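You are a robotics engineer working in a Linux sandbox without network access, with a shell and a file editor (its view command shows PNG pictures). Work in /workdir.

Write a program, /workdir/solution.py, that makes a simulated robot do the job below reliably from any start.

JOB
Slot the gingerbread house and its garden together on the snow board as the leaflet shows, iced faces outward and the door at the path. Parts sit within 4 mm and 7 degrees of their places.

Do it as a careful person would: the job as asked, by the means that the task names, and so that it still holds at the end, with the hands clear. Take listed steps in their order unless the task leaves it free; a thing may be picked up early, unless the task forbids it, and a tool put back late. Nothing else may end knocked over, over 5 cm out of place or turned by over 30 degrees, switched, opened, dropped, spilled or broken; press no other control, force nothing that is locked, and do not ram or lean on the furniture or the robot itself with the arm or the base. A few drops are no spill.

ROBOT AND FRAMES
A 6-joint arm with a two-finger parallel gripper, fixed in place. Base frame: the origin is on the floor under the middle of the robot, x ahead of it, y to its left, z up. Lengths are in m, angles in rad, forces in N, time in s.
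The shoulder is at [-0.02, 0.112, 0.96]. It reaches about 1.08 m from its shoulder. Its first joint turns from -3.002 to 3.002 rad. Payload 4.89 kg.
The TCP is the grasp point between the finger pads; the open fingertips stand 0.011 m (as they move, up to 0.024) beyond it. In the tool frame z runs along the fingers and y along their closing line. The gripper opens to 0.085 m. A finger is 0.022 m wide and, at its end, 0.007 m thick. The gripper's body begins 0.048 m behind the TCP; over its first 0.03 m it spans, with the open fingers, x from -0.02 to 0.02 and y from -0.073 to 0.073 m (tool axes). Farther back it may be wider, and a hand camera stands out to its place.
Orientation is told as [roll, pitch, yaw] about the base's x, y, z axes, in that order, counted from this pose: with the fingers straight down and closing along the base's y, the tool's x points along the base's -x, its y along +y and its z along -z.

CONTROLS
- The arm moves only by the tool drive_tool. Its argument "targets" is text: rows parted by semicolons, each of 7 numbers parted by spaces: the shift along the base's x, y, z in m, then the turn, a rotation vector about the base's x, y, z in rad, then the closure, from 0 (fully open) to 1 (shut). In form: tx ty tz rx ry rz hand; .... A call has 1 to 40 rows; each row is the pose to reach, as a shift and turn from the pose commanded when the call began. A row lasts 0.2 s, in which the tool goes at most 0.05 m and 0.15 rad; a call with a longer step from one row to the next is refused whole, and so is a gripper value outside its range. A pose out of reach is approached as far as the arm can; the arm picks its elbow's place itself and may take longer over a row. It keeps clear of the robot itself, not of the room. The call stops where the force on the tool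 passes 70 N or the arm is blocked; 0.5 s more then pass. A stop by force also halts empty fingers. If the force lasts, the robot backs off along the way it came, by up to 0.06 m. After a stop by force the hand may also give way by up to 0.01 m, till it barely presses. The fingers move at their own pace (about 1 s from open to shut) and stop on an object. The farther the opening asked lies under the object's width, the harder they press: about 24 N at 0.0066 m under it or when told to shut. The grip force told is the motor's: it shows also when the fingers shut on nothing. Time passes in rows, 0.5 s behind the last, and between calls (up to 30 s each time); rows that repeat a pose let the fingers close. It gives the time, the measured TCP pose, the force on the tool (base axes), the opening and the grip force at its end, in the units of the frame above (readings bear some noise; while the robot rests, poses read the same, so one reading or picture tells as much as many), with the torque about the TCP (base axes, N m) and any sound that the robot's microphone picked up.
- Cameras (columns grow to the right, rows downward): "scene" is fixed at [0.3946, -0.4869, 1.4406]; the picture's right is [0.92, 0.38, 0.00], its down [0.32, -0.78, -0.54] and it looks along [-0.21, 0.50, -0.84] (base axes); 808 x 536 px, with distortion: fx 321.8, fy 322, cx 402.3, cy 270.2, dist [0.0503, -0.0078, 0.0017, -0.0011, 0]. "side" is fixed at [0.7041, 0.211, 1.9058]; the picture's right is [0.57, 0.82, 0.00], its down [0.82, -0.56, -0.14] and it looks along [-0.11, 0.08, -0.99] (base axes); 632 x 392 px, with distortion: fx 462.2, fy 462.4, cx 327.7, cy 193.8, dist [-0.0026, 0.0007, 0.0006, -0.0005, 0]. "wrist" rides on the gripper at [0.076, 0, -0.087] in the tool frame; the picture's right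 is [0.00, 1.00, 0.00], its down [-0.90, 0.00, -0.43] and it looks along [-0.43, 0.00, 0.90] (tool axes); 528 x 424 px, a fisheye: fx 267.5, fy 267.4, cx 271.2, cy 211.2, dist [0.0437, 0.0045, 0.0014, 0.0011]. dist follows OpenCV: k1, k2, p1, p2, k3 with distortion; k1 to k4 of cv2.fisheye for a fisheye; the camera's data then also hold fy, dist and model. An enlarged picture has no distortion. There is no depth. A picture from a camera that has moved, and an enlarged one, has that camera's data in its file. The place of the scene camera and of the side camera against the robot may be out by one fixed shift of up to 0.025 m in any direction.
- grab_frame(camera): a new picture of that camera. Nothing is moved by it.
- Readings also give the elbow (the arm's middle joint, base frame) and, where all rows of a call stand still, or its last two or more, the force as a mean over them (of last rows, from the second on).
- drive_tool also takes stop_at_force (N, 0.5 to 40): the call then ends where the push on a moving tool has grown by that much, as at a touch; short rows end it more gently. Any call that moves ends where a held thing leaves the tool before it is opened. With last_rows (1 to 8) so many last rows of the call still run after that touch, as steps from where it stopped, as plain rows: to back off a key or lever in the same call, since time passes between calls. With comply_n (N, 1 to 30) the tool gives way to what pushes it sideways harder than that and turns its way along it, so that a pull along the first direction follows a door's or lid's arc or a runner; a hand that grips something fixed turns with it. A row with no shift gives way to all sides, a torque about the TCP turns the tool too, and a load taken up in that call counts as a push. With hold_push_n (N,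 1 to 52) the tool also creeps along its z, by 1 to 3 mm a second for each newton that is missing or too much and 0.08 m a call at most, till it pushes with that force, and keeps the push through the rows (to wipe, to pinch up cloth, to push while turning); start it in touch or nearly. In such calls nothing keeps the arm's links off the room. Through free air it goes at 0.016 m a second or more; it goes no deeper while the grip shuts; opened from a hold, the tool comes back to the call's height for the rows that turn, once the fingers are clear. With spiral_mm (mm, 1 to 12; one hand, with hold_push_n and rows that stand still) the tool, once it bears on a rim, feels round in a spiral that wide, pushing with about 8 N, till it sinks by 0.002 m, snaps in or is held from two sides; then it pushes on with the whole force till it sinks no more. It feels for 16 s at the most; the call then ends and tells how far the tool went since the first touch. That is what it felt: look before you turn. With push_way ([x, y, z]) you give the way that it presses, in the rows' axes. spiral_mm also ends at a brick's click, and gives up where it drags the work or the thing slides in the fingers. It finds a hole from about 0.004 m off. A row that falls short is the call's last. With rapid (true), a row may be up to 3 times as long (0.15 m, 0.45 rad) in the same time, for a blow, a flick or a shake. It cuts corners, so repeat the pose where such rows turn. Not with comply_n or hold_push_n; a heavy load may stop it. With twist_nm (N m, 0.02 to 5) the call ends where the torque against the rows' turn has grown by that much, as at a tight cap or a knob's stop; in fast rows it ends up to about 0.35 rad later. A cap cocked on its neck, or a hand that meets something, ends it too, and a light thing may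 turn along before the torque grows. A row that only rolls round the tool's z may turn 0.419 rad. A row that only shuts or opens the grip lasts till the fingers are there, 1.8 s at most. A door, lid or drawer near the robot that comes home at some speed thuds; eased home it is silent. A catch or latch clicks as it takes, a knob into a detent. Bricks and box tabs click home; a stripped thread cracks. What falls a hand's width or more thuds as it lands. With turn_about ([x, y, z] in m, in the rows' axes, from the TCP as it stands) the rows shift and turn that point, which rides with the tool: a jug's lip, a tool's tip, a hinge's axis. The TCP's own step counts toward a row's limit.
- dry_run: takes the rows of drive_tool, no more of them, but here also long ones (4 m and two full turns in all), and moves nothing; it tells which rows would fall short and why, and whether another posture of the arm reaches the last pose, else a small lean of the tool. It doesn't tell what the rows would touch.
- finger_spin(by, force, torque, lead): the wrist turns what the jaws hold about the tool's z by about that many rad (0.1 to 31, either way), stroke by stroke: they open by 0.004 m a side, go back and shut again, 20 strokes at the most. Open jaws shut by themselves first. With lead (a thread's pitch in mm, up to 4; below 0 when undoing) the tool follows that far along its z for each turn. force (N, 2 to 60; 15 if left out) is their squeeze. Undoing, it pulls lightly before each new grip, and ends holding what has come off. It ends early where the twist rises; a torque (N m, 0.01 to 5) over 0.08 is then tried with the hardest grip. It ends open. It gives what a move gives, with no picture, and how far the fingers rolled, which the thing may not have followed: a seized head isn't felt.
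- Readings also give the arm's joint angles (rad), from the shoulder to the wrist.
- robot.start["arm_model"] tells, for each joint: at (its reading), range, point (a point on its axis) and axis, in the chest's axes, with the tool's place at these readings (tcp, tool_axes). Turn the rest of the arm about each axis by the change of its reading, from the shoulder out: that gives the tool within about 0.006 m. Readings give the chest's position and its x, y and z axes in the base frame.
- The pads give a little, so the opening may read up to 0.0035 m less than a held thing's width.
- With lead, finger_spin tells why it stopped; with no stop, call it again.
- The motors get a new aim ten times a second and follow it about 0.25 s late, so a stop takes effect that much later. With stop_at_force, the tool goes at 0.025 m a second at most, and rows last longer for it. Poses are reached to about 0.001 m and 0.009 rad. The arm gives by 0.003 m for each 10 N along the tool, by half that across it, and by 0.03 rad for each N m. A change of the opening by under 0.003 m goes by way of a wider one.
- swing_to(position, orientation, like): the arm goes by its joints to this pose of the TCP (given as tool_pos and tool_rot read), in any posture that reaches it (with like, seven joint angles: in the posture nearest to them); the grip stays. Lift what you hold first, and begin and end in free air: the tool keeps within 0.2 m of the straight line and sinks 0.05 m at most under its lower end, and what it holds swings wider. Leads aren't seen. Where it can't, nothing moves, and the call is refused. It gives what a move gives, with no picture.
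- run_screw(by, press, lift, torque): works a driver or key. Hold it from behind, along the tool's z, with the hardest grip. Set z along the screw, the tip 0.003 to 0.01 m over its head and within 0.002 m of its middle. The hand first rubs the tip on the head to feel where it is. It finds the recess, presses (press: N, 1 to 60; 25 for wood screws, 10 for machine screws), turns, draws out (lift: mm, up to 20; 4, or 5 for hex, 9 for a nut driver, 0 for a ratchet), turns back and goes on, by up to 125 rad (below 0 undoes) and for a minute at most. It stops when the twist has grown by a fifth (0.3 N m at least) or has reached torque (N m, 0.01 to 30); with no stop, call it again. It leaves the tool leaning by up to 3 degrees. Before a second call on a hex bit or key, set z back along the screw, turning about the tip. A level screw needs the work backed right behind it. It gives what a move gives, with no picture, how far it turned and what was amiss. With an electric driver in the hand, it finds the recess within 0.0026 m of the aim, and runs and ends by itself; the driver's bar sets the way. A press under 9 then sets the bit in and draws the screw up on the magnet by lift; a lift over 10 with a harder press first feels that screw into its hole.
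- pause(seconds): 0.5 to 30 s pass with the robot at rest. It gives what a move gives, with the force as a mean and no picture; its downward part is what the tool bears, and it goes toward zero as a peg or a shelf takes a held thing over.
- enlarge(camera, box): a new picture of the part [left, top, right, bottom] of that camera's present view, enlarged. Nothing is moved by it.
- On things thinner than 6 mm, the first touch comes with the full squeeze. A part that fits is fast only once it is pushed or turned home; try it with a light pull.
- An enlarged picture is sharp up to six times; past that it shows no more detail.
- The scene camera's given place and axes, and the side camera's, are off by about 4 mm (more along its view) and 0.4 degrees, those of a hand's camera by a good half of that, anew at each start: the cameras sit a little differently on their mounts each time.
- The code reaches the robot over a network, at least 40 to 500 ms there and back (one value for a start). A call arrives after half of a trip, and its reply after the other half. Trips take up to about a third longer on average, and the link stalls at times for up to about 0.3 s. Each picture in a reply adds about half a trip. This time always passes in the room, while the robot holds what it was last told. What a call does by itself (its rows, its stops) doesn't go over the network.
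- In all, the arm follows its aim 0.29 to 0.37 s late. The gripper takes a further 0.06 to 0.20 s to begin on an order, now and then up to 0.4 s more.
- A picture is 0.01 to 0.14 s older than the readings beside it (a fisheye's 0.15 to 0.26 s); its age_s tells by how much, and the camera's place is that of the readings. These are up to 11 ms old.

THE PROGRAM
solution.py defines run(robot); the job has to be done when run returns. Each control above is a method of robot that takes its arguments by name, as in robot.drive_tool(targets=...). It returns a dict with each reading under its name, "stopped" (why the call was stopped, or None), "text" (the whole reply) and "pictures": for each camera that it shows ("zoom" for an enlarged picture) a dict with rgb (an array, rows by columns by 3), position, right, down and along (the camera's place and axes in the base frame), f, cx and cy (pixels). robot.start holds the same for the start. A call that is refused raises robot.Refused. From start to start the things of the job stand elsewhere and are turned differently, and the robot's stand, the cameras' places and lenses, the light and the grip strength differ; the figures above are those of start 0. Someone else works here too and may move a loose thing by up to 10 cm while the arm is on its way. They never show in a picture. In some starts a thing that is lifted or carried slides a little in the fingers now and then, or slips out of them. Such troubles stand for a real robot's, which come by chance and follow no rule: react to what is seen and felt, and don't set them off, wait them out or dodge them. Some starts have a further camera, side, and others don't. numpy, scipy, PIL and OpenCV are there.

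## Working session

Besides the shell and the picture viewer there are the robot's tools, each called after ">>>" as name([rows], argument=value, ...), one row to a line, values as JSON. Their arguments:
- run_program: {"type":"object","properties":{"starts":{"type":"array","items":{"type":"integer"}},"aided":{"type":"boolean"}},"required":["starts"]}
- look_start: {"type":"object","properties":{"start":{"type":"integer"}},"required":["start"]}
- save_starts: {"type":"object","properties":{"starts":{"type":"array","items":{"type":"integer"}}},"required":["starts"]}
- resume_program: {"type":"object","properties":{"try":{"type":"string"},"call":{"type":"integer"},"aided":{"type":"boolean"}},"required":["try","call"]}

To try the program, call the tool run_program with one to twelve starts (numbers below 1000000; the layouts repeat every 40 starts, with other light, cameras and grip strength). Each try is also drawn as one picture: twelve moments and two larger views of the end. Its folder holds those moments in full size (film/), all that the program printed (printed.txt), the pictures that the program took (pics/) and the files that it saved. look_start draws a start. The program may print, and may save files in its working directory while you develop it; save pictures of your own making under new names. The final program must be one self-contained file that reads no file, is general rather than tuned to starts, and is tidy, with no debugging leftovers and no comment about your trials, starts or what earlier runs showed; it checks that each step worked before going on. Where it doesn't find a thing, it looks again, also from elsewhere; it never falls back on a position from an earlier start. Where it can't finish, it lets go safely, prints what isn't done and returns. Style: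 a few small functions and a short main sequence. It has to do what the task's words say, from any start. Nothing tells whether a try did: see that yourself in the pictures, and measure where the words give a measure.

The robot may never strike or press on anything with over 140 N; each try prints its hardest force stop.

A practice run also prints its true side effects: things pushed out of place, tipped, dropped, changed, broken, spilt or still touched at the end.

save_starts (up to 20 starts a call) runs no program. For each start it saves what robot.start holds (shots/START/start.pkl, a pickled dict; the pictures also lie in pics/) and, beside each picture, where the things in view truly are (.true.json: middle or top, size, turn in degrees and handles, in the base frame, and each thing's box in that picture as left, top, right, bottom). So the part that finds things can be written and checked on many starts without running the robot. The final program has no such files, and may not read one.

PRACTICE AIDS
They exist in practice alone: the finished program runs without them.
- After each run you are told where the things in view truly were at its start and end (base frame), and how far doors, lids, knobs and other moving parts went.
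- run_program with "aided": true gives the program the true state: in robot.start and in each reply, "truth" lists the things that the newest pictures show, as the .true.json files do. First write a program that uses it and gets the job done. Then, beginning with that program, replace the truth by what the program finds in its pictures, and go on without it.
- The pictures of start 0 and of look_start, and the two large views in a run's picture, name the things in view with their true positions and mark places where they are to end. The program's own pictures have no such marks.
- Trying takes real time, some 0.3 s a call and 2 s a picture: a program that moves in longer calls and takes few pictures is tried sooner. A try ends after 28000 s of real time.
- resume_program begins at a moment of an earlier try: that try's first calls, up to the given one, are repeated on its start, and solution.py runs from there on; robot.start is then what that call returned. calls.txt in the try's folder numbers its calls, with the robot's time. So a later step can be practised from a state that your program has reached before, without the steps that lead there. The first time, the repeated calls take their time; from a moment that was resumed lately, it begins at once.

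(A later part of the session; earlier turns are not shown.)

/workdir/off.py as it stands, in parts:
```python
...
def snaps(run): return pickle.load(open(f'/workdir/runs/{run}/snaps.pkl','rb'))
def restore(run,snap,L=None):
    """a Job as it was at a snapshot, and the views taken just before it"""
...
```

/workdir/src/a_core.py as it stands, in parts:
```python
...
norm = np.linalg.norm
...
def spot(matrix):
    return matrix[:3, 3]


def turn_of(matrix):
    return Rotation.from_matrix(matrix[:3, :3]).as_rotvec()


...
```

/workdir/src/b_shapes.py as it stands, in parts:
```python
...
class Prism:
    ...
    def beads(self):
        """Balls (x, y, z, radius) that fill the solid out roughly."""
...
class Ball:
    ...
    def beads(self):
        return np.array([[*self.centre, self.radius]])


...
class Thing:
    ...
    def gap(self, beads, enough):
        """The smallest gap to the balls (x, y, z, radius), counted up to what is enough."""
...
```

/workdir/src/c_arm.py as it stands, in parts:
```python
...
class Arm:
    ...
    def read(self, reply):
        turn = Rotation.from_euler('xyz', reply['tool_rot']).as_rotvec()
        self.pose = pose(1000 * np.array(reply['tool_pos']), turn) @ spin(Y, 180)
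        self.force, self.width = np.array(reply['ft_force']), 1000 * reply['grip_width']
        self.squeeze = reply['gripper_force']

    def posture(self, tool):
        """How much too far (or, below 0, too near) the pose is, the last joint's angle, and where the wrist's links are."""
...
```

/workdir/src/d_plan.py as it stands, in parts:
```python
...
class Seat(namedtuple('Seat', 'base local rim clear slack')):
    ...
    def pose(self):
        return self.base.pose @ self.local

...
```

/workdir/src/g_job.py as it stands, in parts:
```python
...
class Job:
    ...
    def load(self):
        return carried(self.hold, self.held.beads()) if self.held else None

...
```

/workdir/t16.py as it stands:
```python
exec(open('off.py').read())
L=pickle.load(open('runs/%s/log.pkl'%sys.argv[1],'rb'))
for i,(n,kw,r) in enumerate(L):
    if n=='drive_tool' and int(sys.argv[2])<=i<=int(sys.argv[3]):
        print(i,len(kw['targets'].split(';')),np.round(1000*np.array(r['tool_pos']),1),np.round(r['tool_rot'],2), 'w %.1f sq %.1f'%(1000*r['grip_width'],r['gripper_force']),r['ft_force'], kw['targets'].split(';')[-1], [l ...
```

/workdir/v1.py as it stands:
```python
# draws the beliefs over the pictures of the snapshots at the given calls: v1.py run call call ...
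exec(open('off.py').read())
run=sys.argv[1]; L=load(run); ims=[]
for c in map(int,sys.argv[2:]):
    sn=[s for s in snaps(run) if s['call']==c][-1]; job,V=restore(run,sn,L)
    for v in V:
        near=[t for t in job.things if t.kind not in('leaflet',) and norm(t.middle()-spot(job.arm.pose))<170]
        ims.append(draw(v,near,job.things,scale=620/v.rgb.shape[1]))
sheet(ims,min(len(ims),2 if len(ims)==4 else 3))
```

View /workdir/runs/016_start0/film.png

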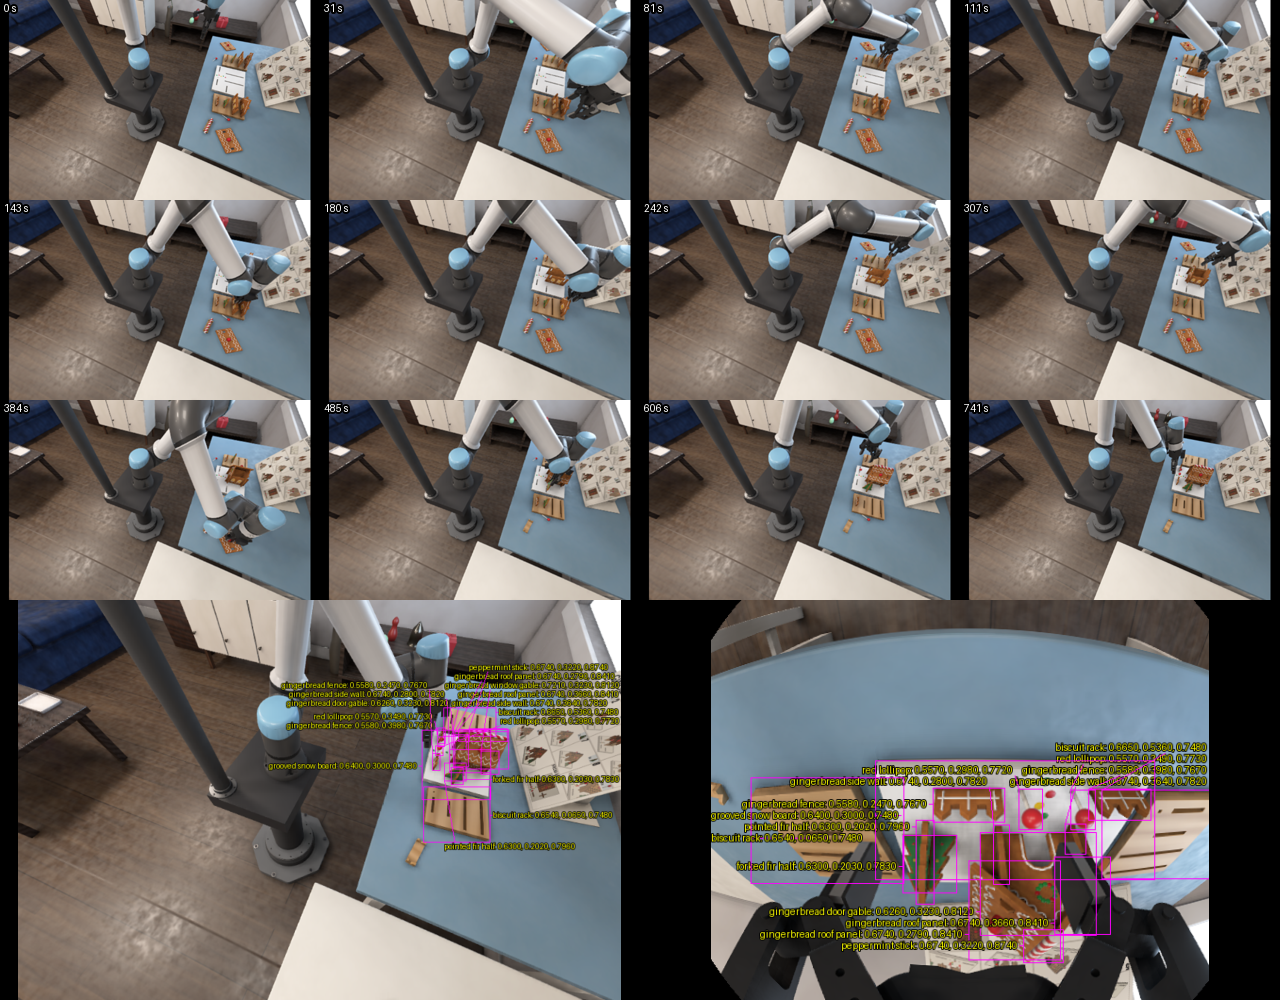

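```bash
cd /workdir && sed -n '/DONE pointed/,$p' runs/016_start1/trace.txt | cut -c1-170 | head -36;  echo; sed -n '/DONE lollipop/,$p' runs/016_start7/trace.txt | cut -c1-170 | head -30
```

```text
[237 t429] do DONE pointed fir cpu 4
[237 t429] direct lollipop [615.8 593.8 749.4] yaw 121.9: lean 28>54 cpu 0.7
[239 t434] check_place True moved [ 0.63  0.84 -0.34] [-0.39 -3.64 -0.5 ] belief-true [-1.1 -0.1 -1. ] tilt 81
[242 t440] close_on True width 18.0 squeeze 15.4 force [ 0.2 -0.5  0. ]
[243 t442] showing_pose from hover [74. 90.] cpu 0.4
[247 t450] check_hold met 0.70 moved [-0.58  0.56 -0.1 ] [1.11 2.62 0.69] w 18.0 sq 15.0 belief-true [-0.3  1.1  0.4] tilt 2
[250 t455] check_hold met 0.67 moved [ 0.01 -0.11 -0.05] [-0.82  0.02 -0.14] w 18.0 sq 15.8 belief-true [-0.8  0.2  0.4] tilt 2
[256 t465] lower True at [-0.44  0.31  8.33] [-0.04 -0.18  0.08] dF [-2.6  0.   1.2]
[257 t467] lower True at [-0.61  0.16  1.13] [-0.11 -0.18  0.11] dF [ 1.5  0.  -0.1]
[259 t467] check_hold met 0.61 moved [ 0.05  0.03 -0.01] [-0.07  0.    0.04] w 18.0 sq 15.2 belief-true [-0.2  0.2  0.3] tilt 1
[259 t467] sits True [-0.44 -0.24  1.01] [-0.1  -0.15 -0.02] belief-true [-0.2  0.2  0.3] tilt 1
[263 t475] sits False [-0.17  3.71 -3.  ] [ -6.06   0.   -14.99] belief-true [-0.2  0.7 -2.6] tilt 5
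[266 t483] sits False [-1.77  2.86  0.62] [-0. -0. -0.] belief-true [-1.6 -0.3  0.9] tilt 5
[268 t488] sits False [-1.74  2.92  0.58] [-0. -0. -0.] belief-true [-1.6 -0.3  0.9] tilt 5
[268 t488] inspect False
[268 t488] direct lollipop [604.4 347.7 791.4] yaw 165.2: lean 28>28 cpu 0.4
[270 t491] check_place True moved [-0.01 -0.2  -0.04] [ 0.   -0.    0.05] belief-true [-1.4 -0.3  0.8] tilt 5
[273 t496] close_on True width 18.2 squeeze 15.7 force [ 0.1 -0.5  0.4]
[274 t498] showing_pose from hover [70.  0.] cpu 0.4
[277 t500] check_hold met 0.73 moved [0.22 1.3  0.58] [-4.55 -2.   -0.49] w 18.2 sq 15.5 belief-true [-0.8  0.3  0.7] tilt 5
[280 t503] check_hold met 0.82 moved [ 0.11 -0.36 -0.21] [-0.03 -0.02 -0.01] w 18.2 sq 15.0 belief-true [-0.4  0.6  0.2] tilt 0
[286 t512] lower True at [-0.15  0.87  7.38] [0.02 0.03 0.09] dF [-0.7 -0.2  0.4]
[287 t515] lower True at [-0.09  0.53  1.18] [-0.12  0.1   0.04] dF [ 0.5 -0.7  2.9]
[289 t515] check_hold met 0.81 moved [ 0.1  -0.31 -0.22] [-0.03 -0.02 -0.01] w 18.2 sq 16.0 belief-true [-0.4  0.1  1. ] tilt 0
[289 t515] sits True [-0.15  0.13  0.75] [-0.    0.01 -0.06] belief-true [-0.4  0.1  1. ] tilt 0
[293 t522] sits False [ 4.76 -2.49 -0.84] [ -5.89   0.07 -15.  ] belief-true [ 3.1  1.4 -0.5] tilt 7
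[296 t528] sits False [ 4.48 -1.83  0.67] [  5.92  -0.06 -14.98] belief-true [-1.1  2.8  1.1] tilt 7
[300 t540] sits False [ 4.48 -1.8   0.69] [ 3.58  0.17 15.02] belief-true [-0.5  2.1  1. ] tilt 7
[300 t540] inspect False
[300 t540] direct lollipop [610.7 352.  791.5] yaw -5.0: lean 28>30 cpu 0.4
[302 t545] check_place True moved [ 0.49  0.01 -0.18] [-0. -0. -0.] belief-true [-0.5  2.6  0.8] tilt 7
[305 t550] close_on True width 18.0 squeeze 15.1 force [ 1.  -1.2  0. ]
[306 t552] showing_pose from hover [70. 45.] cpu 0.4
[309 t556] check_hold met 0.74 moved [-0.56  0.77  0.16] [ 0.53  4.14 -0.31] w 18.0 sq 15.4 belief-true [0.1 1.2 0.2] tilt 7
[312 t560] check_hold met 0.68 moved [ 0.08  0.01 -0.04] [ 0.04 -0.04 -0.02] w 18.0 sq 15.2 belief-true [-0.9  0.6  0.1] tilt 2
[318 t569] lower True at [0.55 0.34 8.14] [ 0.34 -0.32 -0.21] dF [-0.2  2.1  1.1]

[267 t516] do DONE lollipop cpu 5
[267 t516] direct lollipop [ 442.7 -135.5  749.4] yaw -124.0: lean 28>52 cpu 0.7
[269 t522] check_place True moved [0.78 0.72 0.47] [ 0.29 -1.89 -0.52] belief-true [ 0.1 -0.5 -1. ] tilt 81
[274 t531] close_on True width 18.0 squeeze 12.6 force [-1.5 -0.2  0.3]
[275 t533] showing_pose from hover [71. 45.] cpu 0.2
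[280 t545] check_hold met 0.71 moved [-0.56  0.15  0.04] [0.08 0.28 0.18] w 18.0 sq 12.6 belief-true [-0.5 -0.2  0.7] tilt 2
[283 t549] follow lollipop met 0.52 2
[283 t549] check_hold met 0.52 moved [0.04 0.12 0.06] [ 0.14 -0.    0.15] w 18.0 sq 12.2 belief-true [-0.4  0.5  1.2] tilt 2
[286 t556] lower True at [-0.   -0.34  7.36] [ 0.26 -0.04  0.17] dF [-1.2  0.6  0.8]
[287 t558] lower True at [-0.22 -0.63  0.81] [ 0.15 -0.21  0.15] dF [ 1.1 -0.7  2.1]
[289 t558] follow lollipop met 0.58 2
[289 t558] check_hold met 0.58 moved [ 0.05  0.1  -0.03] [0.06 0.   0.11] w 18.0 sq 12.8 belief-true [-0.5  0.1  1.4] tilt 1
[289 t558] sits True [-0.37 -0.82  1.11] [ 0.17 -0.28  0.21] belief-true [-0.5  0.1  1.4] tilt 1
[293 t566] sits False [ 4.03  0.71 -0.69] [ -6.01   0.04 -14.95] belief-true [ 1.9  1.9 -0.3] tilt 5
[296 t575] sits False [3.43 0.19 0.93] [  6.06  -0.05 -14.99] belief-true [-1.3  2.7  1.3] tilt 5
[298 t581] sits False [3.55 0.22 0.94] [0. 0. 0.] belief-true [0.5 2.1 1.2] tilt 5
[298 t581] inspect False
[298 t581] direct lollipop [508.5 150.1 791.7] yaw 51.8: lean 28>28 cpu 0.3
[300 t584] check_place True moved [-0.09 -0.68 -0.36] [-0.    0.    0.03] belief-true [1.1 1.8 0.9] tilt 5
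[303 t590] close_on True width 18.1 squeeze 12.6 force [-0.9  0.7  0.9]
[304 t592] showing_pose from hover [70.  0.] cpu 0.2
[307 t595] check_hold met 0.84 moved [0.15 0.48 0.08] [ 0.34 -0.07 -0.04] w 18.1 sq 12.3 belief-true [0.4 1.1 0.7] tilt 4
[310 t598] follow lollipop met 0.52 2
[310 t598] check_hold met 0.52 moved [ 0.08 -0.08  0.08] [-0.02 -0.1  -0.04] w 18.1 sq 12.7 belief-true [1.  1.3 0.5] tilt 4
[316 t609] lower True at [0.54 0.89 7.76] [-0.1  -0.26 -0.32] dF [1.9 2.  1.9]
[317 t611] lower True at [0.18 0.49 0.66] [-0.13 -0.1  -0.29] dF [-1.6 -2.3  0.9]
[319 t611] check_hold met 0.76 moved [ 0.09 -0.13  0.09] [-0.02 -0.11 -0.05] w 17.6 sq 13.2 belief-true [0.2 0.9 1.1] tilt 2
[319 t611] sits True [0.24 0.44 0.75] [-0.16 -0.27 -0.36] belief-true [0.2 0.9 1.1] tilt 2
[323 t619] sits False [ 3.45 -0.34 -1.02] [  5.99   0.07 -15.03] belief-true [-0.1  2.4 -0.6] tilt 6
[326 t628] follow lollipop met 0.59 2
```

```bash
cd /workdir && tail -42 runs/016_start1/trace.txt | cut -c1-170;  echo; tail -12 runs/016_start7/trace.txt | cut -c1-170
```

```text
[400 t676] drive_tool STOPPED row 7: the force on the tool changed by as much a [] [-0.3, 0.0, 0.5]
[400 t676] lower False at [-0.91 -0.58 11.62] [ 0.19 -0.05  0.08] dF [-0.1  1.   0. ]
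[401 t677] showing_pose from hover [70.  0.] cpu 0.3
[404 t679] check_hold met 0.79 moved [-0.    0.03  0.04] [ 0.2  -0.01  0.  ] w 17.9 sq 15.4 belief-true [-0.3  2.8  0.6] tilt 8
[407 t682] check_hold met 0.77 moved [-0.02 -0.08 -0.03] [-0.05 -0.03 -0.02] w 17.9 sq 15.7 belief-true [0.3 2.7 0.9] tilt 8
[410 t688] drive_tool STOPPED row 6: the force on the tool changed by as much a [] [-0.5, 0.1, 0.2]
[410 t688] lower False at [ 0.24  0.26 11.63] [-0.3   0.05  0.01] dF [-0.9  0.3  0. ]
[411 t689] showing_pose from hover [70.  0.] cpu 0.4
[414 t691] check_hold met 0.71 moved [0.09 0.09 0.05] [ 0.21 -0.03 -0.  ] w 17.9 sq 15.7 belief-true [0.6 2.9 0.1] tilt 8
[417 t694] check_hold met 0.78 moved [ 0.03 -0.02  0.05] [ 0.06 -0.05 -0.02] w 17.9 sq 15.6 belief-true [ 0.3  3.  -0. ] tilt 8
[423 t703] drive_tool STOPPED row 7: the force on the tool changed by as much a [] [-0.5, 0.5, -0.4]
[423 t703] lower False at [ 0.23 -0.2  11.73] [ 0.24 -0.03 -0.05] dF [-0.7  1.3 -0.1]
[424 t704] showing_pose from hover [70.  0.] cpu 0.3
[427 t706] check_hold met 0.78 moved [0.01 0.04 0.02] [0.16 0.01 0.  ] w 17.9 sq 15.6 belief-true [-0.3  3.   0. ] tilt 8
[430 t709] check_hold met 0.79 moved [ 0.02 -0.02  0.05] [ 0.06 -0.04 -0.01] w 17.9 sq 16.2 belief-true [0.1 3.2 0.3] tilt 8
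[436 t718] drive_tool STOPPED row 7: the force on the tool changed by as much a [] [0.6, -0.6, 0.3]
[436 t718] lower False at [ 0.19 -0.01 11.82] [ 0.03  0.03 -0.05] dF [ 0.  -0.4  0.2]
[437 t719] showing_pose from hover [70.  0.] cpu 0.3
[440 t721] check_hold met 0.83 moved [0.12 0.13 0.15] [ 0.28 -0.06  0.01] w 17.9 sq 15.8 belief-true [0.7 3.4 0.8] tilt 8
[443 t724] check_hold met 0.77 moved [-0.03 -0.07 -0.02] [-0.04 -0.02 -0.02] w 17.9 sq 15.5 belief-true [0.2 3.6 0.6] tilt 8
[449 t733] drive_tool STOPPED row 7: the force on the tool changed by as much a [] [0.0, 0.1, 0.3]
[449 t733] lower False at [ 0.89  0.7  11.76] [-0.18  0.18 -0.22] dF [-0.1  0.3  0.7]
[450 t735] showing_pose from hover [70.  0.] cpu 0.4
[453 t737] check_hold met 0.80 moved [0.03 0.06 0.09] [ 0.23 -0.03  0.01] w 17.9 sq 15.9 belief-true [0.  3.6 0.9] tilt 9
[456 t740] check_hold met 0.77 moved [-0.02 -0.06 -0.04] [-0.03 -0.02 -0.02] w 17.9 sq 16.1 belief-true [0.1 2.9 0.5] tilt 9
[462 t749] drive_tool STOPPED row 6: the force on the tool changed by as much a [] [-1.3, -1.0, 0.6]
[462 t749] lower False at [ 0.2   0.52 11.71] [ 0.02  0.13 -0.21] dF [-1.4 -1.1  1.3]
[463 t750] showing_pose from hover [70.  0.] cpu 0.3
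[466 t752] check_hold met 0.80 moved [-0.05  0.    0.05] [0.14 0.03 0.01] w 17.9 sq 15.3 belief-true [0.1 3.2 1. ] tilt 9
[469 t755] check_hold met 0.79 moved [-0.02 -0.05 -0.05] [-0.03 -0.02 -0.02] w 17.9 sq 15.5 belief-true [0.5 3.5 0.8] tilt 9
[475 t764] drive_tool STOPPED row 6: the force on the tool changed by as much a [] [-0.3, -0.6, 0.7]
[475 t764] lower False at [ 0.41  0.51 11.81] [0.12 0.14 0.3 ] dF [-0.1 -0.5  1.5]
[476 t766] showing_pose from hover [70.  0.] cpu 0.5
[479 t768] check_hold met 0.81 moved [0.11 0.1  0.08] [ 0.15 -0.01  0.  ] w 17.9 sq 15.6 belief-true [0.6 3.1 0.5] tilt 9
[482 t771] check_hold met 0.77 moved [-0.03 -0.07 -0.01] [-0.03 -0.02 -0.02] w 17.9 sq 15.4 belief-true [0.  3.2 0.2] tilt 9
[488 t780] drive_tool STOPPED row 6: the force on the tool changed by as much a [] [-0.6, 0.6, 0.6]
[488 t780] lower False at [ 0.04  0.49 11.66] [ 0.19 -0.39 -0.25] dF [-0.9  0.1  1.1]
[489 t781] showing_pose from hover [70.  0.] cpu 0.5
[492 t783] check_hold met 0.80 moved [0.04 0.04 0.05] [ 0.12 -0.   -0.  ] w 17.9 sq 16.4 belief-true [-0.1  3.5  1. ] tilt 9
[495 t786] check_hold met 0.79 moved [-0.04 -0.05 -0.01] [-0.02 -0.01 -0.01] w 17.9 sq 15.7 belief-true [0.2 3.5 0.2] tilt 9
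[501 t795] drive_tool STOPPED row 7: the force on the tool changed by as much a [] [0.0, 0.5, 0.9]
[501 t795] lower False at [-0.31 -0.33 11.62] [-0.14  0.29  0.29] dF [-0.2  0.4  0.6]

[480 t846] lower True at [0.14 0.05 9.41] [-0.19  0.04  0.07] dF [-0.5 -0.5 -0.3]
[481 t849] lower True at [-0.06 -0.11  1.43] [-0.24  0.17  0.  ] dF [ 0.4 -0.4  0.6]
[483 t849] check_hold met 0.73 moved [-0.02 -0.04  0.06] [-0. -0. -0.] w 17.7 sq 11.8 belief-true [ 0.3  9.3 -2.1] tilt 30
[483 t849] sits False [-0.51  2.41  1.56] [-0.24  0.06 -0.01] belief-true [ 0.3  9.3 -2.1] tilt 30
[484 t852] showing_pose from hover [70.  0.] cpu 0.3
[487 t854] follow lollipop met 0.58 2
[487 t854] check_hold met 0.58 moved [0.51 0.66 0.25] [-3.45  1.93  0.37] w 17.7 sq 12.2 belief-true [ 1.1  8.9 -1.7] tilt 30
[490 t858] check_hold met 0.76 moved [-0.01 -0.   -0.1 ] [-0.    0.   -0.01] w 17.7 sq 12.4 belief-true [ 0.7  8.7 -0.9] tilt 27
[496 t868] lower True at [ 0.05 -0.07  7.84] [-0.28 -0.    0.29] dF [1.1 0.4 0.2]
[497 t871] lower True at [-0.1   0.01  0.64] [-0.24  0.08  0.22] dF [-0.4 -2.1  0.4]
[499 t871] check_hold met 0.76 moved [-0.03 -0.05  0.03] [-0. -0. -0.] w 17.7 sq 12.3 belief-true [ 1.2  9.  -1. ] tilt 28
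[499 t871] sits False [-0.45 -2.84  0.69] [-0.26  0.03  0.17] belief-true [ 1.2  9.  -1. ] tilt 28
```

```bash
cd /workdir && sed -n '/^\[318/,/^\[392/p' runs/016_start1/trace.txt | cut -c1-150 | grep -v "showing\|lower True"; python - <<'E'
import pickle,numpy as np
L=pickle.load(open('/workdir/runs/016_start1/log.pkl','rb'))
last=None
for i,(n,kw,r) in enumerate(L):
    T=r.get('truth')
    if not T or i<230: continue
    T=T['things'] if isinstance(T,dict) else T
    for t in T:
        if 'door' in t['name']:
            if last is not None and np.linalg.norm(np.subtract(t['centre'],last))>0.002: print(i,n,t['centre'])
            last=t['centre']
E
python v1.py 016_start1 404 407
```

```text
[321 t571] check_hold met 0.68 moved [ 0.21 -0.07 -0.01] [ 0.05 -0.06 -0.02] w 18.0 sq 15.6 belief-true [-0.6  0.5  1. ] tilt 1
[321 t571] sits True [0.28 0.07 0.73] [ 0.33 -0.41 -0.35] belief-true [-0.6  0.5  1. ] tilt 1
[325 t578] sits False [ 5.74  2.29 -3.27] [ -5.98   0.04 -14.96] belief-true [ 1.2  3.6 -2.9] tilt 8
[328 t586] sits False [4.14 3.46 0.64] [-5.84 -0.06 14.92] belief-true [0.  2.5 1. ] tilt 8
[330 t591] sits False [4.19 3.47 0.56] [-5.87 -0.04 14.92] belief-true [0.  2.6 0.9] tilt 8
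[330 t591] inspect False
[330 t591] direct lollipop [604.1 352.3 791.3] yaw -172.3: lean 28>24 cpu 0.4
[332 t594] check_place True moved [-0.06 -0.43 -0.12] [-0.   -0.    0.04] belief-true [0.5 2.6 0.9] tilt 8
[335 t599] close_on True width 17.9 squeeze 16.2 force [0.2 0.4 0.1]
[339 t603] check_hold met 0.79 moved [ 0.2   0.08 -0.07] [-0.11  0.05 -0.03] w 17.9 sq 15.7 belief-true [-0.3  2.2  0.4] tilt 7
[342 t606] check_hold met 0.74 moved [-0.01 -0.14 -0.01] [-0.1  -0.06 -0.05] w 17.9 sq 15.5 belief-true [0.7 2.4 0.3] tilt 7
[348 t615] drive_tool STOPPED row 7: the force on the tool changed by as much a [] [-0.3, 0.0, 0.2]
[348 t615] lower False at [ 0.23 -0.65 11.53] [ 0.   -0.17  0.08] dF [-0.3  0.7 -0.7]
[352 t618] check_hold met 0.67 moved [0.19 0.11 0.1 ] [ 0.17 -0.05 -0.02] w 17.9 sq 16.2 belief-true [0.6 2.2 0.2] tilt 7
[355 t621] check_hold met 0.75 moved [-0.02 -0.14  0.01] [-0.09 -0.06 -0.04] w 17.9 sq 15.5 belief-true [ 0.7  2.7 -0.2] tilt 7
[361 t630] drive_tool STOPPED row 7: the force on the tool changed by as much a [] [-0.1, 0.5, 0.3]
[361 t630] lower False at [-0.07 -1.03 11.55] [-0.1  -0.06 -0.19] dF [0.  0.2 0.2]
[365 t634] check_hold met 0.78 moved [0.2  0.15 0.12] [ 0.4  -0.15 -0.02] w 17.9 sq 15.9 belief-true [0.1 2.8 0.8] tilt 7
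[368 t637] check_hold met 0.77 moved [-0.03 -0.14  0.03] [-0.09 -0.05 -0.04] w 17.9 sq 16.0 belief-true [0.3 3.2 0.9] tilt 7
[374 t646] drive_tool STOPPED row 6: the force on the tool changed by as much a [] [-0.2, 0.2, 0.5]
[374 t646] lower False at [ 0.7   0.68 11.61] [-0.08 -0.14 -0.31] dF [-0.3 -0.3  0.3]
[378 t649] check_hold met 0.69 moved [0.16 0.13 0.08] [ 0.2  -0.04 -0.01] w 17.9 sq 15.7 belief-true [0.3 2.6 0.1] tilt 8
[381 t652] check_hold met 0.79 moved [ 0.05 -0.05  0.06] [ 0.02 -0.08 -0.04] w 17.9 sq 15.5 belief-true [-0.2  2.7  0.4] tilt 8
[387 t660] drive_tool STOPPED row 5: the force on the tool changed by as much a [] [-0.1, -0.1, 1.2]
[387 t660] lower False at [ 0.41  0.12 11.76] [ 0.14 -0.26  0.14] dF [-0.1 -0.6  1. ]
[391 t664] check_hold met 0.82 moved [0.07 0.07 0.05] [ 0.21 -0.04 -0.  ] w 17.9 sq 15.2 belief-true [-0.4  3.1  0.8] tilt 8
[394 t667] check_hold met 0.77 moved [-0.03 -0.09 -0.  ] [-0.05 -0.03 -0.03] w 17.9 sq 15.7 belief-true [0.5 2.8 0.5] tilt 7
[400 t676] drive_tool STOPPED row 7: the force on the tool changed by as much a [] [-0.3, 0.0, 0.5]
[400 t676] lower False at [-0.91 -0.58 11.62] [ 0.19 -0.05  0.08] dF [-0.1  1.   0. ]
[404 t679] check_hold met 0.79 moved [-0.    0.03  0.04] [ 0.2  -0.01  0.  ] w 17.9 sq 15.4 belief-true [-0.3  2.8  0.6] tilt 8
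[407 t682] check_hold met 0.77 moved [-0.02 -0.08 -0.03] [-0.05 -0.03 -0.02] w 17.9 sq 15.7 belief-true [0.3 2.7 0.9] tilt 8
[410 t688] drive_tool STOPPED row 6: the force on the tool changed by as much a [] [-0.5, 0.1, 0.2]
[410 t688] lower False at [ 0.24  0.26 11.63] [-0.3   0.05  0.01] dF [-0.9  0.3  0. ]
[414 t691] check_hold met 0.71 moved [0.09 0.09 0.05] [ 0.21 -0.03 -0.  ] w 17.9 sq 15.7 belief-true [0.6 2.9 0.1] tilt 8
[417 t694] check_hold met 0.78 moved [ 0.03 -0.02  0.05] [ 0.06 -0.05 -0.02] w 17.9 sq 15.6 belief-true [ 0.3  3.  -0. ] tilt 8
[423 t703] drive_tool STOPPED row 7: the force on the tool changed by as much a [] [-0.5, 0.5, -0.4]
[423 t703] lower False at [ 0.23 -0.2  11.73] [ 0.24 -0.03 -0.05] dF [-0.7  1.3 -0.1]
[427 t706] check_hold met 0.78 moved [0.01 0.04 0.02] [0.16 0.01 0.  ] w 17.9 sq 15.6 belief-true [-0.3  3.   0. ] tilt 8
[430 t709] check_hold met 0.79 moved [ 0.02 -0.02  0.05] [ 0.06 -0.04 -0.01] w 17.9 sq 16.2 belief-true [0.1 3.2 0.3] tilt 8
[436 t718] drive_tool STOPPED row 7: the force on the tool changed by as much a [] [0.6, -0.6, 0.3]
[436 t718] lower False at [ 0.19 -0.01 11.82] [ 0.03  0.03 -0.05] dF [ 0.  -0.4  0.2]
[440 t721] check_hold met 0.83 moved [0.12 0.13 0.15] [ 0.28 -0.06  0.01] w 17.9 sq 15.8 belief-true [0.7 3.4 0.8] tilt 8
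[443 t724] check_hold met 0.77 moved [-0.03 -0.07 -0.02] [-0.04 -0.02 -0.02] w 17.9 sq 15.5 belief-true [0.2 3.6 0.6] tilt 8
[449 t733] drive_tool STOPPED row 7: the force on the tool changed by as much a [] [0.0, 0.1, 0.3]
[449 t733] lower False at [ 0.89  0.7  11.76] [-0.18  0.18 -0.22] dF [-0.1  0.3  0.7]
[453 t737] check_hold met 0.80 moved [0.03 0.06 0.09] [ 0.23 -0.03  0.01] w 17.9 sq 15.9 belief-true [0.  3.6 0.9] tilt 9
[456 t740] check_hold met 0.77 moved [-0.02 -0.06 -0.04] [-0.03 -0.02 -0.02] w 17.9 sq 16.1 belief-true [0.1 2.9 0.5] tilt 9
[462 t749] drive_tool STOPPED row 6: the force on the tool changed by as much a [] [-1.3, -1.0, 0.6]
[462 t749] lower False at [ 0.2   0.52 11.71] [ 0.02  0.13 -0.21] dF [-1.4 -1.1  1.3]
[466 t752] check_hold met 0.80 moved [-0.05  0.    0.05] [0.14 0.03 0.01] w 17.9 sq 15.3 belief-true [0.1 3.2 1. ] tilt 9
[469 t755] check_hold met 0.79 moved [-0.02 -0.05 -0.05] [-0.03 -0.02 -0.02] w 17.9 sq 15.5 belief-true [0.5 3.5 0.8] tilt 9
[475 t764] drive_tool STOPPED row 6: the force on the tool changed by as much a [] [-0.3, -0.6, 0.7]
[475 t764] lower False at [ 0.41  0.51 11.81] [0.12 0.14 0.3 ] dF [-0.1 -0.5  1.5]
[479 t768] check_hold met 0.81 moved [0.11 0.1  0.08] [ 0.15 -0.01  0.  ] w 17.9 sq 15.6 belief-true [0.6 3.1 0.5] tilt 9
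[482 t771] check_hold met 0.77 moved [-0.03 -0.07 -0.01] [-0.03 -0.02 -0.02] w 17.9 sq 15.4 belief-true [0.  3.2 0.2] tilt 9
[488 t780] drive_tool STOPPED row 6: the force on the tool changed by as much a [] [-0.6, 0.6, 0.6]
[488 t780] lower False at [ 0.04  0.49 11.66] [ 0.19 -0.39 -0.25] dF [-0.9  0.1  1.1]
[492 t783] check_hold met 0.80 moved [0.04 0.04 0.05] [ 0.12 -0.   -0.  ] w 17.9 sq 16.4 belief-true [-0.1  3.5  1. ] tilt 9
[495 t786] check_hold met 0.79 moved [-0.04 -0.05 -0.01] [-0.02 -0.01 -0.01] w 17.9 sq 15.7 belief-true [0.2 3.5 0.2] tilt 9
[501 t795] drive_tool STOPPED row 7: the force on the tool changed by as much a [] [0.0, 0.5, 0.9]
[501 t795] lower False at [-0.31 -0.33 11.62] [-0.14  0.29  0.29] dF [-0.2  0.4  0.6]
238 drive_tool [0.675, 0.341, 0.828]
```

View /workdir/tmp_m.png

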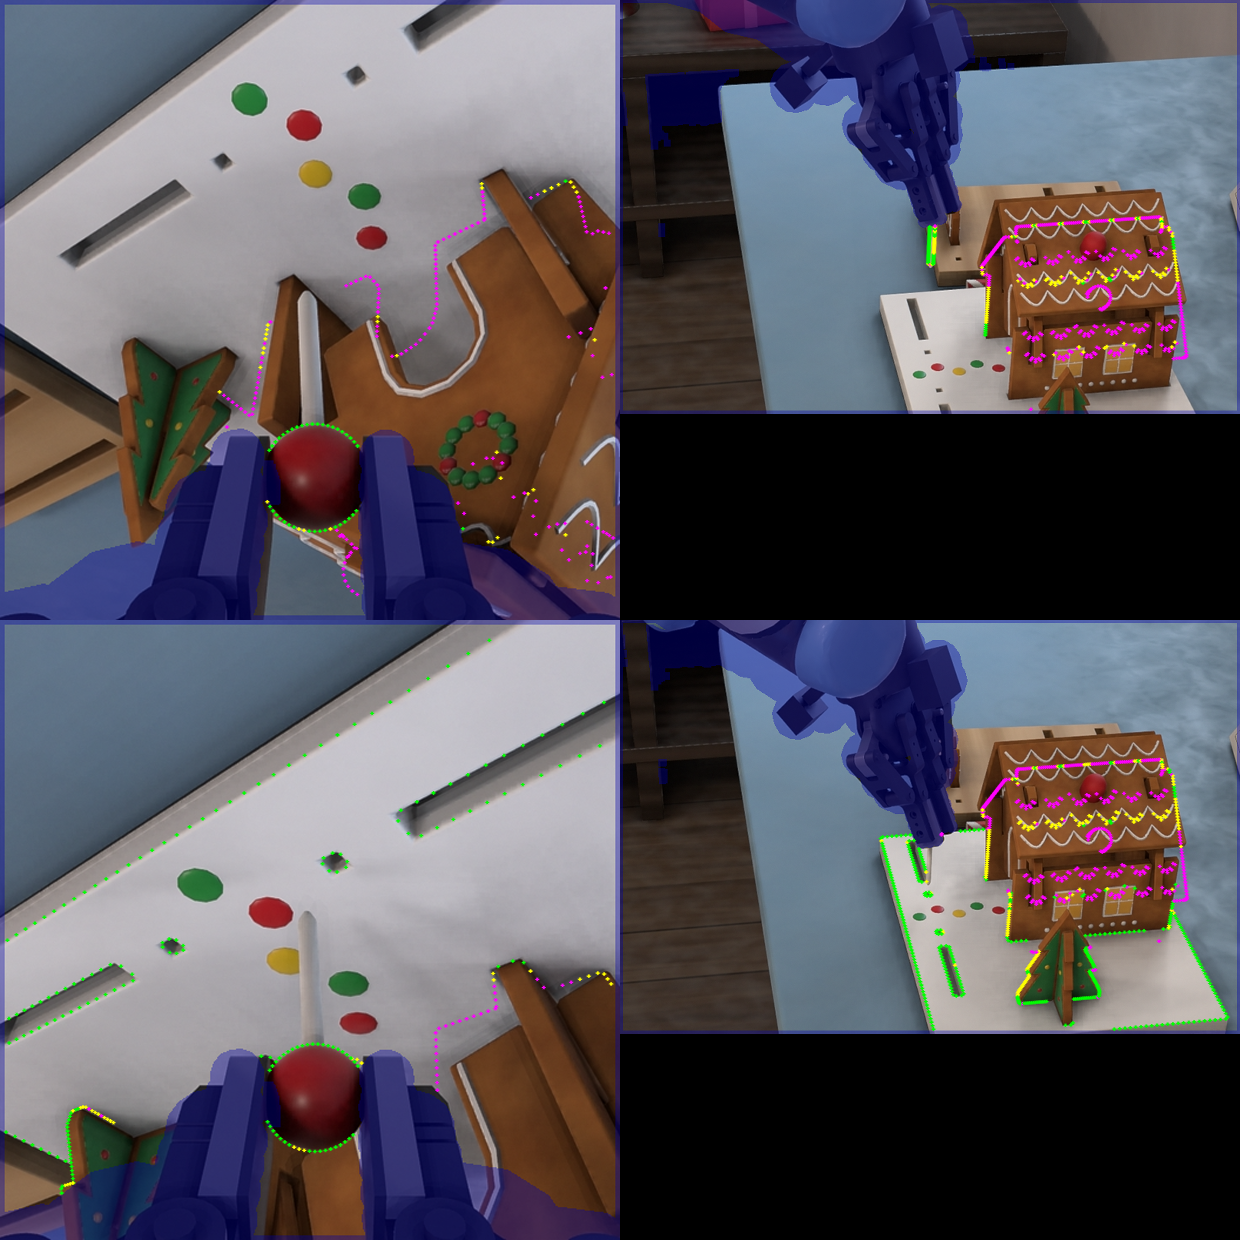

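```bash
cd /workdir && cat > t18.py <<'E'
exec(open('off.py').read())
run=sys.argv[1]; c=int(sys.argv[2]); L=load(run)
sn=[s for s in snaps(run) if s['call']<c][-1]; job,V=restore(run,sn,L)
for n,kw,r in L[1:c]:
    if 'tool_pos' in r: job.arm.read(r)
a=job.arm.pose
print(L[c][2]['text'][:600]); print('dt',L[c][2]['time_s']-L[c-1][2]['time_s'])
for row in L[c][1]['targets'].split(';'):
    v=np.array(row.split(),float); t=pose(spot(a)+1000*v[:3])@pose(turn=v[3:6])@pose(turn=turn_of(a))
    p=job.arm.posture(t)
    gaps=[(round(th.gap(job.arm.beads(t),99)),th.kind) for th in job.things if th is not job.held]
    print(spot(t).round(0),t[:3,2].round(2),'roll %.0f'%p.roll,'open %.0f'%(85-85*v[6]),sorted(gaps)[:2])
E
python t18.py 016_start1 238
```

```text
time_s: 434.2
tool_pos: [0.6019, 0.6147, 0.8074]
tool_rot: [-0.005, 0.489, 2.124]
ft_force: [0.2, 0.8, -0.4]
mean force: [-0.01, 0.04, -0.18]
ft_torque: [-0.03, -0.01, -0.02]
grip_width: 0.0284
gripper_force: 0.0
joint angles: [0.819, 1.087, 0.0, 0.801, 1.756, 2.042, -1.274]
elbow: [0.3126, 0.2796, 1.1601]
joints allow a turn about the tool's z of: [4.189, -1.745]
chest position: [-0.0, -0.0001, 0.96]
chest axes: [[1.0, 0.0, 0.0], [0.0, 1.0, 0.0], [0.0, 0.0, 1.0]]Traceback (most recent call last):
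  File "/workdir/t18.py", line 7, in <module>
    print(L[c][2]['text'][:600]); print('dt',L[c][2]['time_s']-L[c-1][2]['time_s'])
                                                               ~~~~~~~~~^^^^^^^^^^
KeyError: 'time_s'
```

```bash
cd /workdir && sed -i "s/^print(L\[c\]\[2\]\['text'\].*$//" t18.py && python t18.py 016_start1 238; python t16.py 016_start1 233 238; sed -n 234,240p runs/016_start1/calls.txt
```

```text
[673. 183. 901.] [ 0.03  0.28 -0.96] roll -95 open 28 [(69, 'pointed fir'), (78, 'forked fir')]
[666. 226. 900.] [ 0.05  0.22 -0.98] roll -93 open 28 [(55, 'roof'), (67, 'pointed fir')]
[659. 269. 900.] [ 0.08  0.15 -0.99] roll -91 open 28 [(35, 'stick'), (39, 'roof')]
[652. 312. 899.] [ 0.1   0.08 -0.99] roll -89 open 28 [(14, 'stick'), (23, 'roof')]
[645. 355. 899.] [ 0.13  0.01 -0.99] roll -86 open 28 [(36, 'stick'), (40, 'roof')]
[638. 398. 899.] [ 0.15 -0.07 -0.99] roll -84 open 28 [(66, 'roof'), (67, 'door gable')]
[631. 442. 898.] [ 0.18 -0.14 -0.97] roll -82 open 28 [(97, 'roof'), (99, 'board')]
[624. 485. 898.] [ 0.2  -0.21 -0.96] roll -80 open 28 [(99, 'board'), (99, 'door gable')]
[617. 528. 897.] [ 0.22 -0.28 -0.94] roll -77 open 28 [(98, 'fence'), (99, 'board')]
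[610. 571. 897.] [ 0.24 -0.34 -0.91] roll -75 open 28 [(99, 'board'), (99, 'door gable')]
[603. 614. 897.] [ 0.25 -0.4  -0.88] roll -73 open 28 [(99, 'board'), (99, 'door gable')]
[603. 614. 897.] [ 0.25 -0.4  -0.88] roll -73 open 28 [(99, 'board'), (99, 'door gable')]
[603. 614. 852.] [ 0.25 -0.4  -0.88] roll -73 open 28 [(87, 'fence'), (87, 'rack')]
[603. 614. 807.] [ 0.25 -0.4  -0.88] roll -73 open 28 [(45, 'rack'), (59, 'lollipop')]
[603. 614. 807.] [ 0.25 -0.4  -0.88] roll -73 open 28 [(45, 'rack'), (59, 'lollipop')]
[603. 614. 807.] [ 0.25 -0.4  -0.88] roll -73 open 28 [(45, 'rack'), (59, 'lollipop')]
[603. 614. 807.] [ 0.25 -0.4  -0.88] roll -73 open 28 [(45, 'rack'), (59, 'lollipop')]
234 2 [680.4 203.5 814.9] [-0.    0.02  1.56] w 47.4 sq 0.1 [0.6, -0.3, 0.2]  0.00000 0.00000 0.00000 0.00000 0.00000 0.00000 0.43529 [] 
235 5 [680.2 203.5 860.2] [-0.    0.02  1.56] w 47.4 sq 0.1 [-0.4, 0.6, 1.0]  -0.00002 0.00080 0.04499 0.00000 0.00000 0.00000 0.43529 [] 
236 7 [680.1 139.5 901. ] [-0.   -0.35  1.57] w 85.6 sq 0.1 [0.0, 0.2, 0.1]  -0.00049 -0.06385 0.04069 0.36678 -0.00051 0.00626 0.00000 [] 
238 17 [601.9 614.7 807.4] [-0.    0.49  2.12] w 28.4 sq 0.0 [0.2, 0.8, -0.4]  -0.07675 0.47477 -0.09438 -0.81548 -0.23311 0.52358 0.67059 [] 
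234 424.5 s drive_tool
235 426.2 s drive_tool
236 428.6 s drive_tool
237 428.7 s enlarge
238 434.2 s drive_tool
239 434.4 s enlarge
240 436.2 s drive_tool
```

```bash
cd /workdir && python - <<'E'
import pickle,numpy as np
for run in ('016_start0','016_start4','016_start7'):
    L=pickle.load(open(f'/workdir/runs/{run}/log.pkl','rb'))
    last={}; t=0
    print(run)
    for i,(n,kw,r) in enumerate(L):
        T=r.get('truth'); t=r.get('time_s',t)
        if not T or i<230: continue
        T=T['things'] if isinstance(T,dict) else T
        for x in T:
            if 'lolli' in x['name'] and abs(x['centre'][2]-0.7725)<0.001:
                key=round(x['centre'][1]/0.052+(0.5 if run[-1]=='9' else 0))
                v=(x['tilt'],tuple(x['centre'][:2]))
                if last.get(key)!=v: print('  ',i,'t%.0f'%t,key,v,'w%.0f'%(1000*r.get('grip_width',0)))
                last[key]=v
    print(x.keys())
E
```

```text
016_start0
   289 t597 7 (1, (0.558, 0.349)) w18
   292 t601 7 (1, (0.557, 0.349)) w28
   316 t647 6 (1, (0.559, 0.296)) w18
   319 t650 6 (5, (0.557, 0.298)) w28
   336 t683 6 (6, (0.557, 0.298)) w7
dict_keys(['name', 'centre', 'size', 'yaw', 'tilt', 'foot_top_z'])
016_start4
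   319 t627 8 (1, (0.658, 0.398)) w18
   322 t630 8 (3, (0.657, 0.398)) w28
   332 t650 9 (81, (0.574, 0.443)) w18
   345 t669 7 (1, (0.658, 0.347)) w18
   348 t672 8 (4, (0.657, 0.398)) w28
   348 t672 7 (2, (0.658, 0.347)) w28
dict_keys(['name', 'centre', 'size', 'yaw', 'tilt', 'foot_top_z'])
016_start7
   250 t490 6 (81, (0.433, 0.32)) w18
   261 t508 4 (0, (0.508, 0.198)) w18
   264 t511 4 (4, (0.509, 0.2)) w29
   287 t558 3 (1, (0.509, 0.146)) w18
   290 t561 3 (5, (0.508, 0.148)) w28
   303 t590 4 (5, (0.509, 0.2)) w18
   317 t611 3 (2, (0.508, 0.146)) w18
   320 t614 3 (6, (0.508, 0.148)) w28
   335 t649 3 (6, (0.509, 0.148)) w18
dict_keys(['name', 'centre', 'size', 'yaw', 'tilt', 'foot_top_z'])
```

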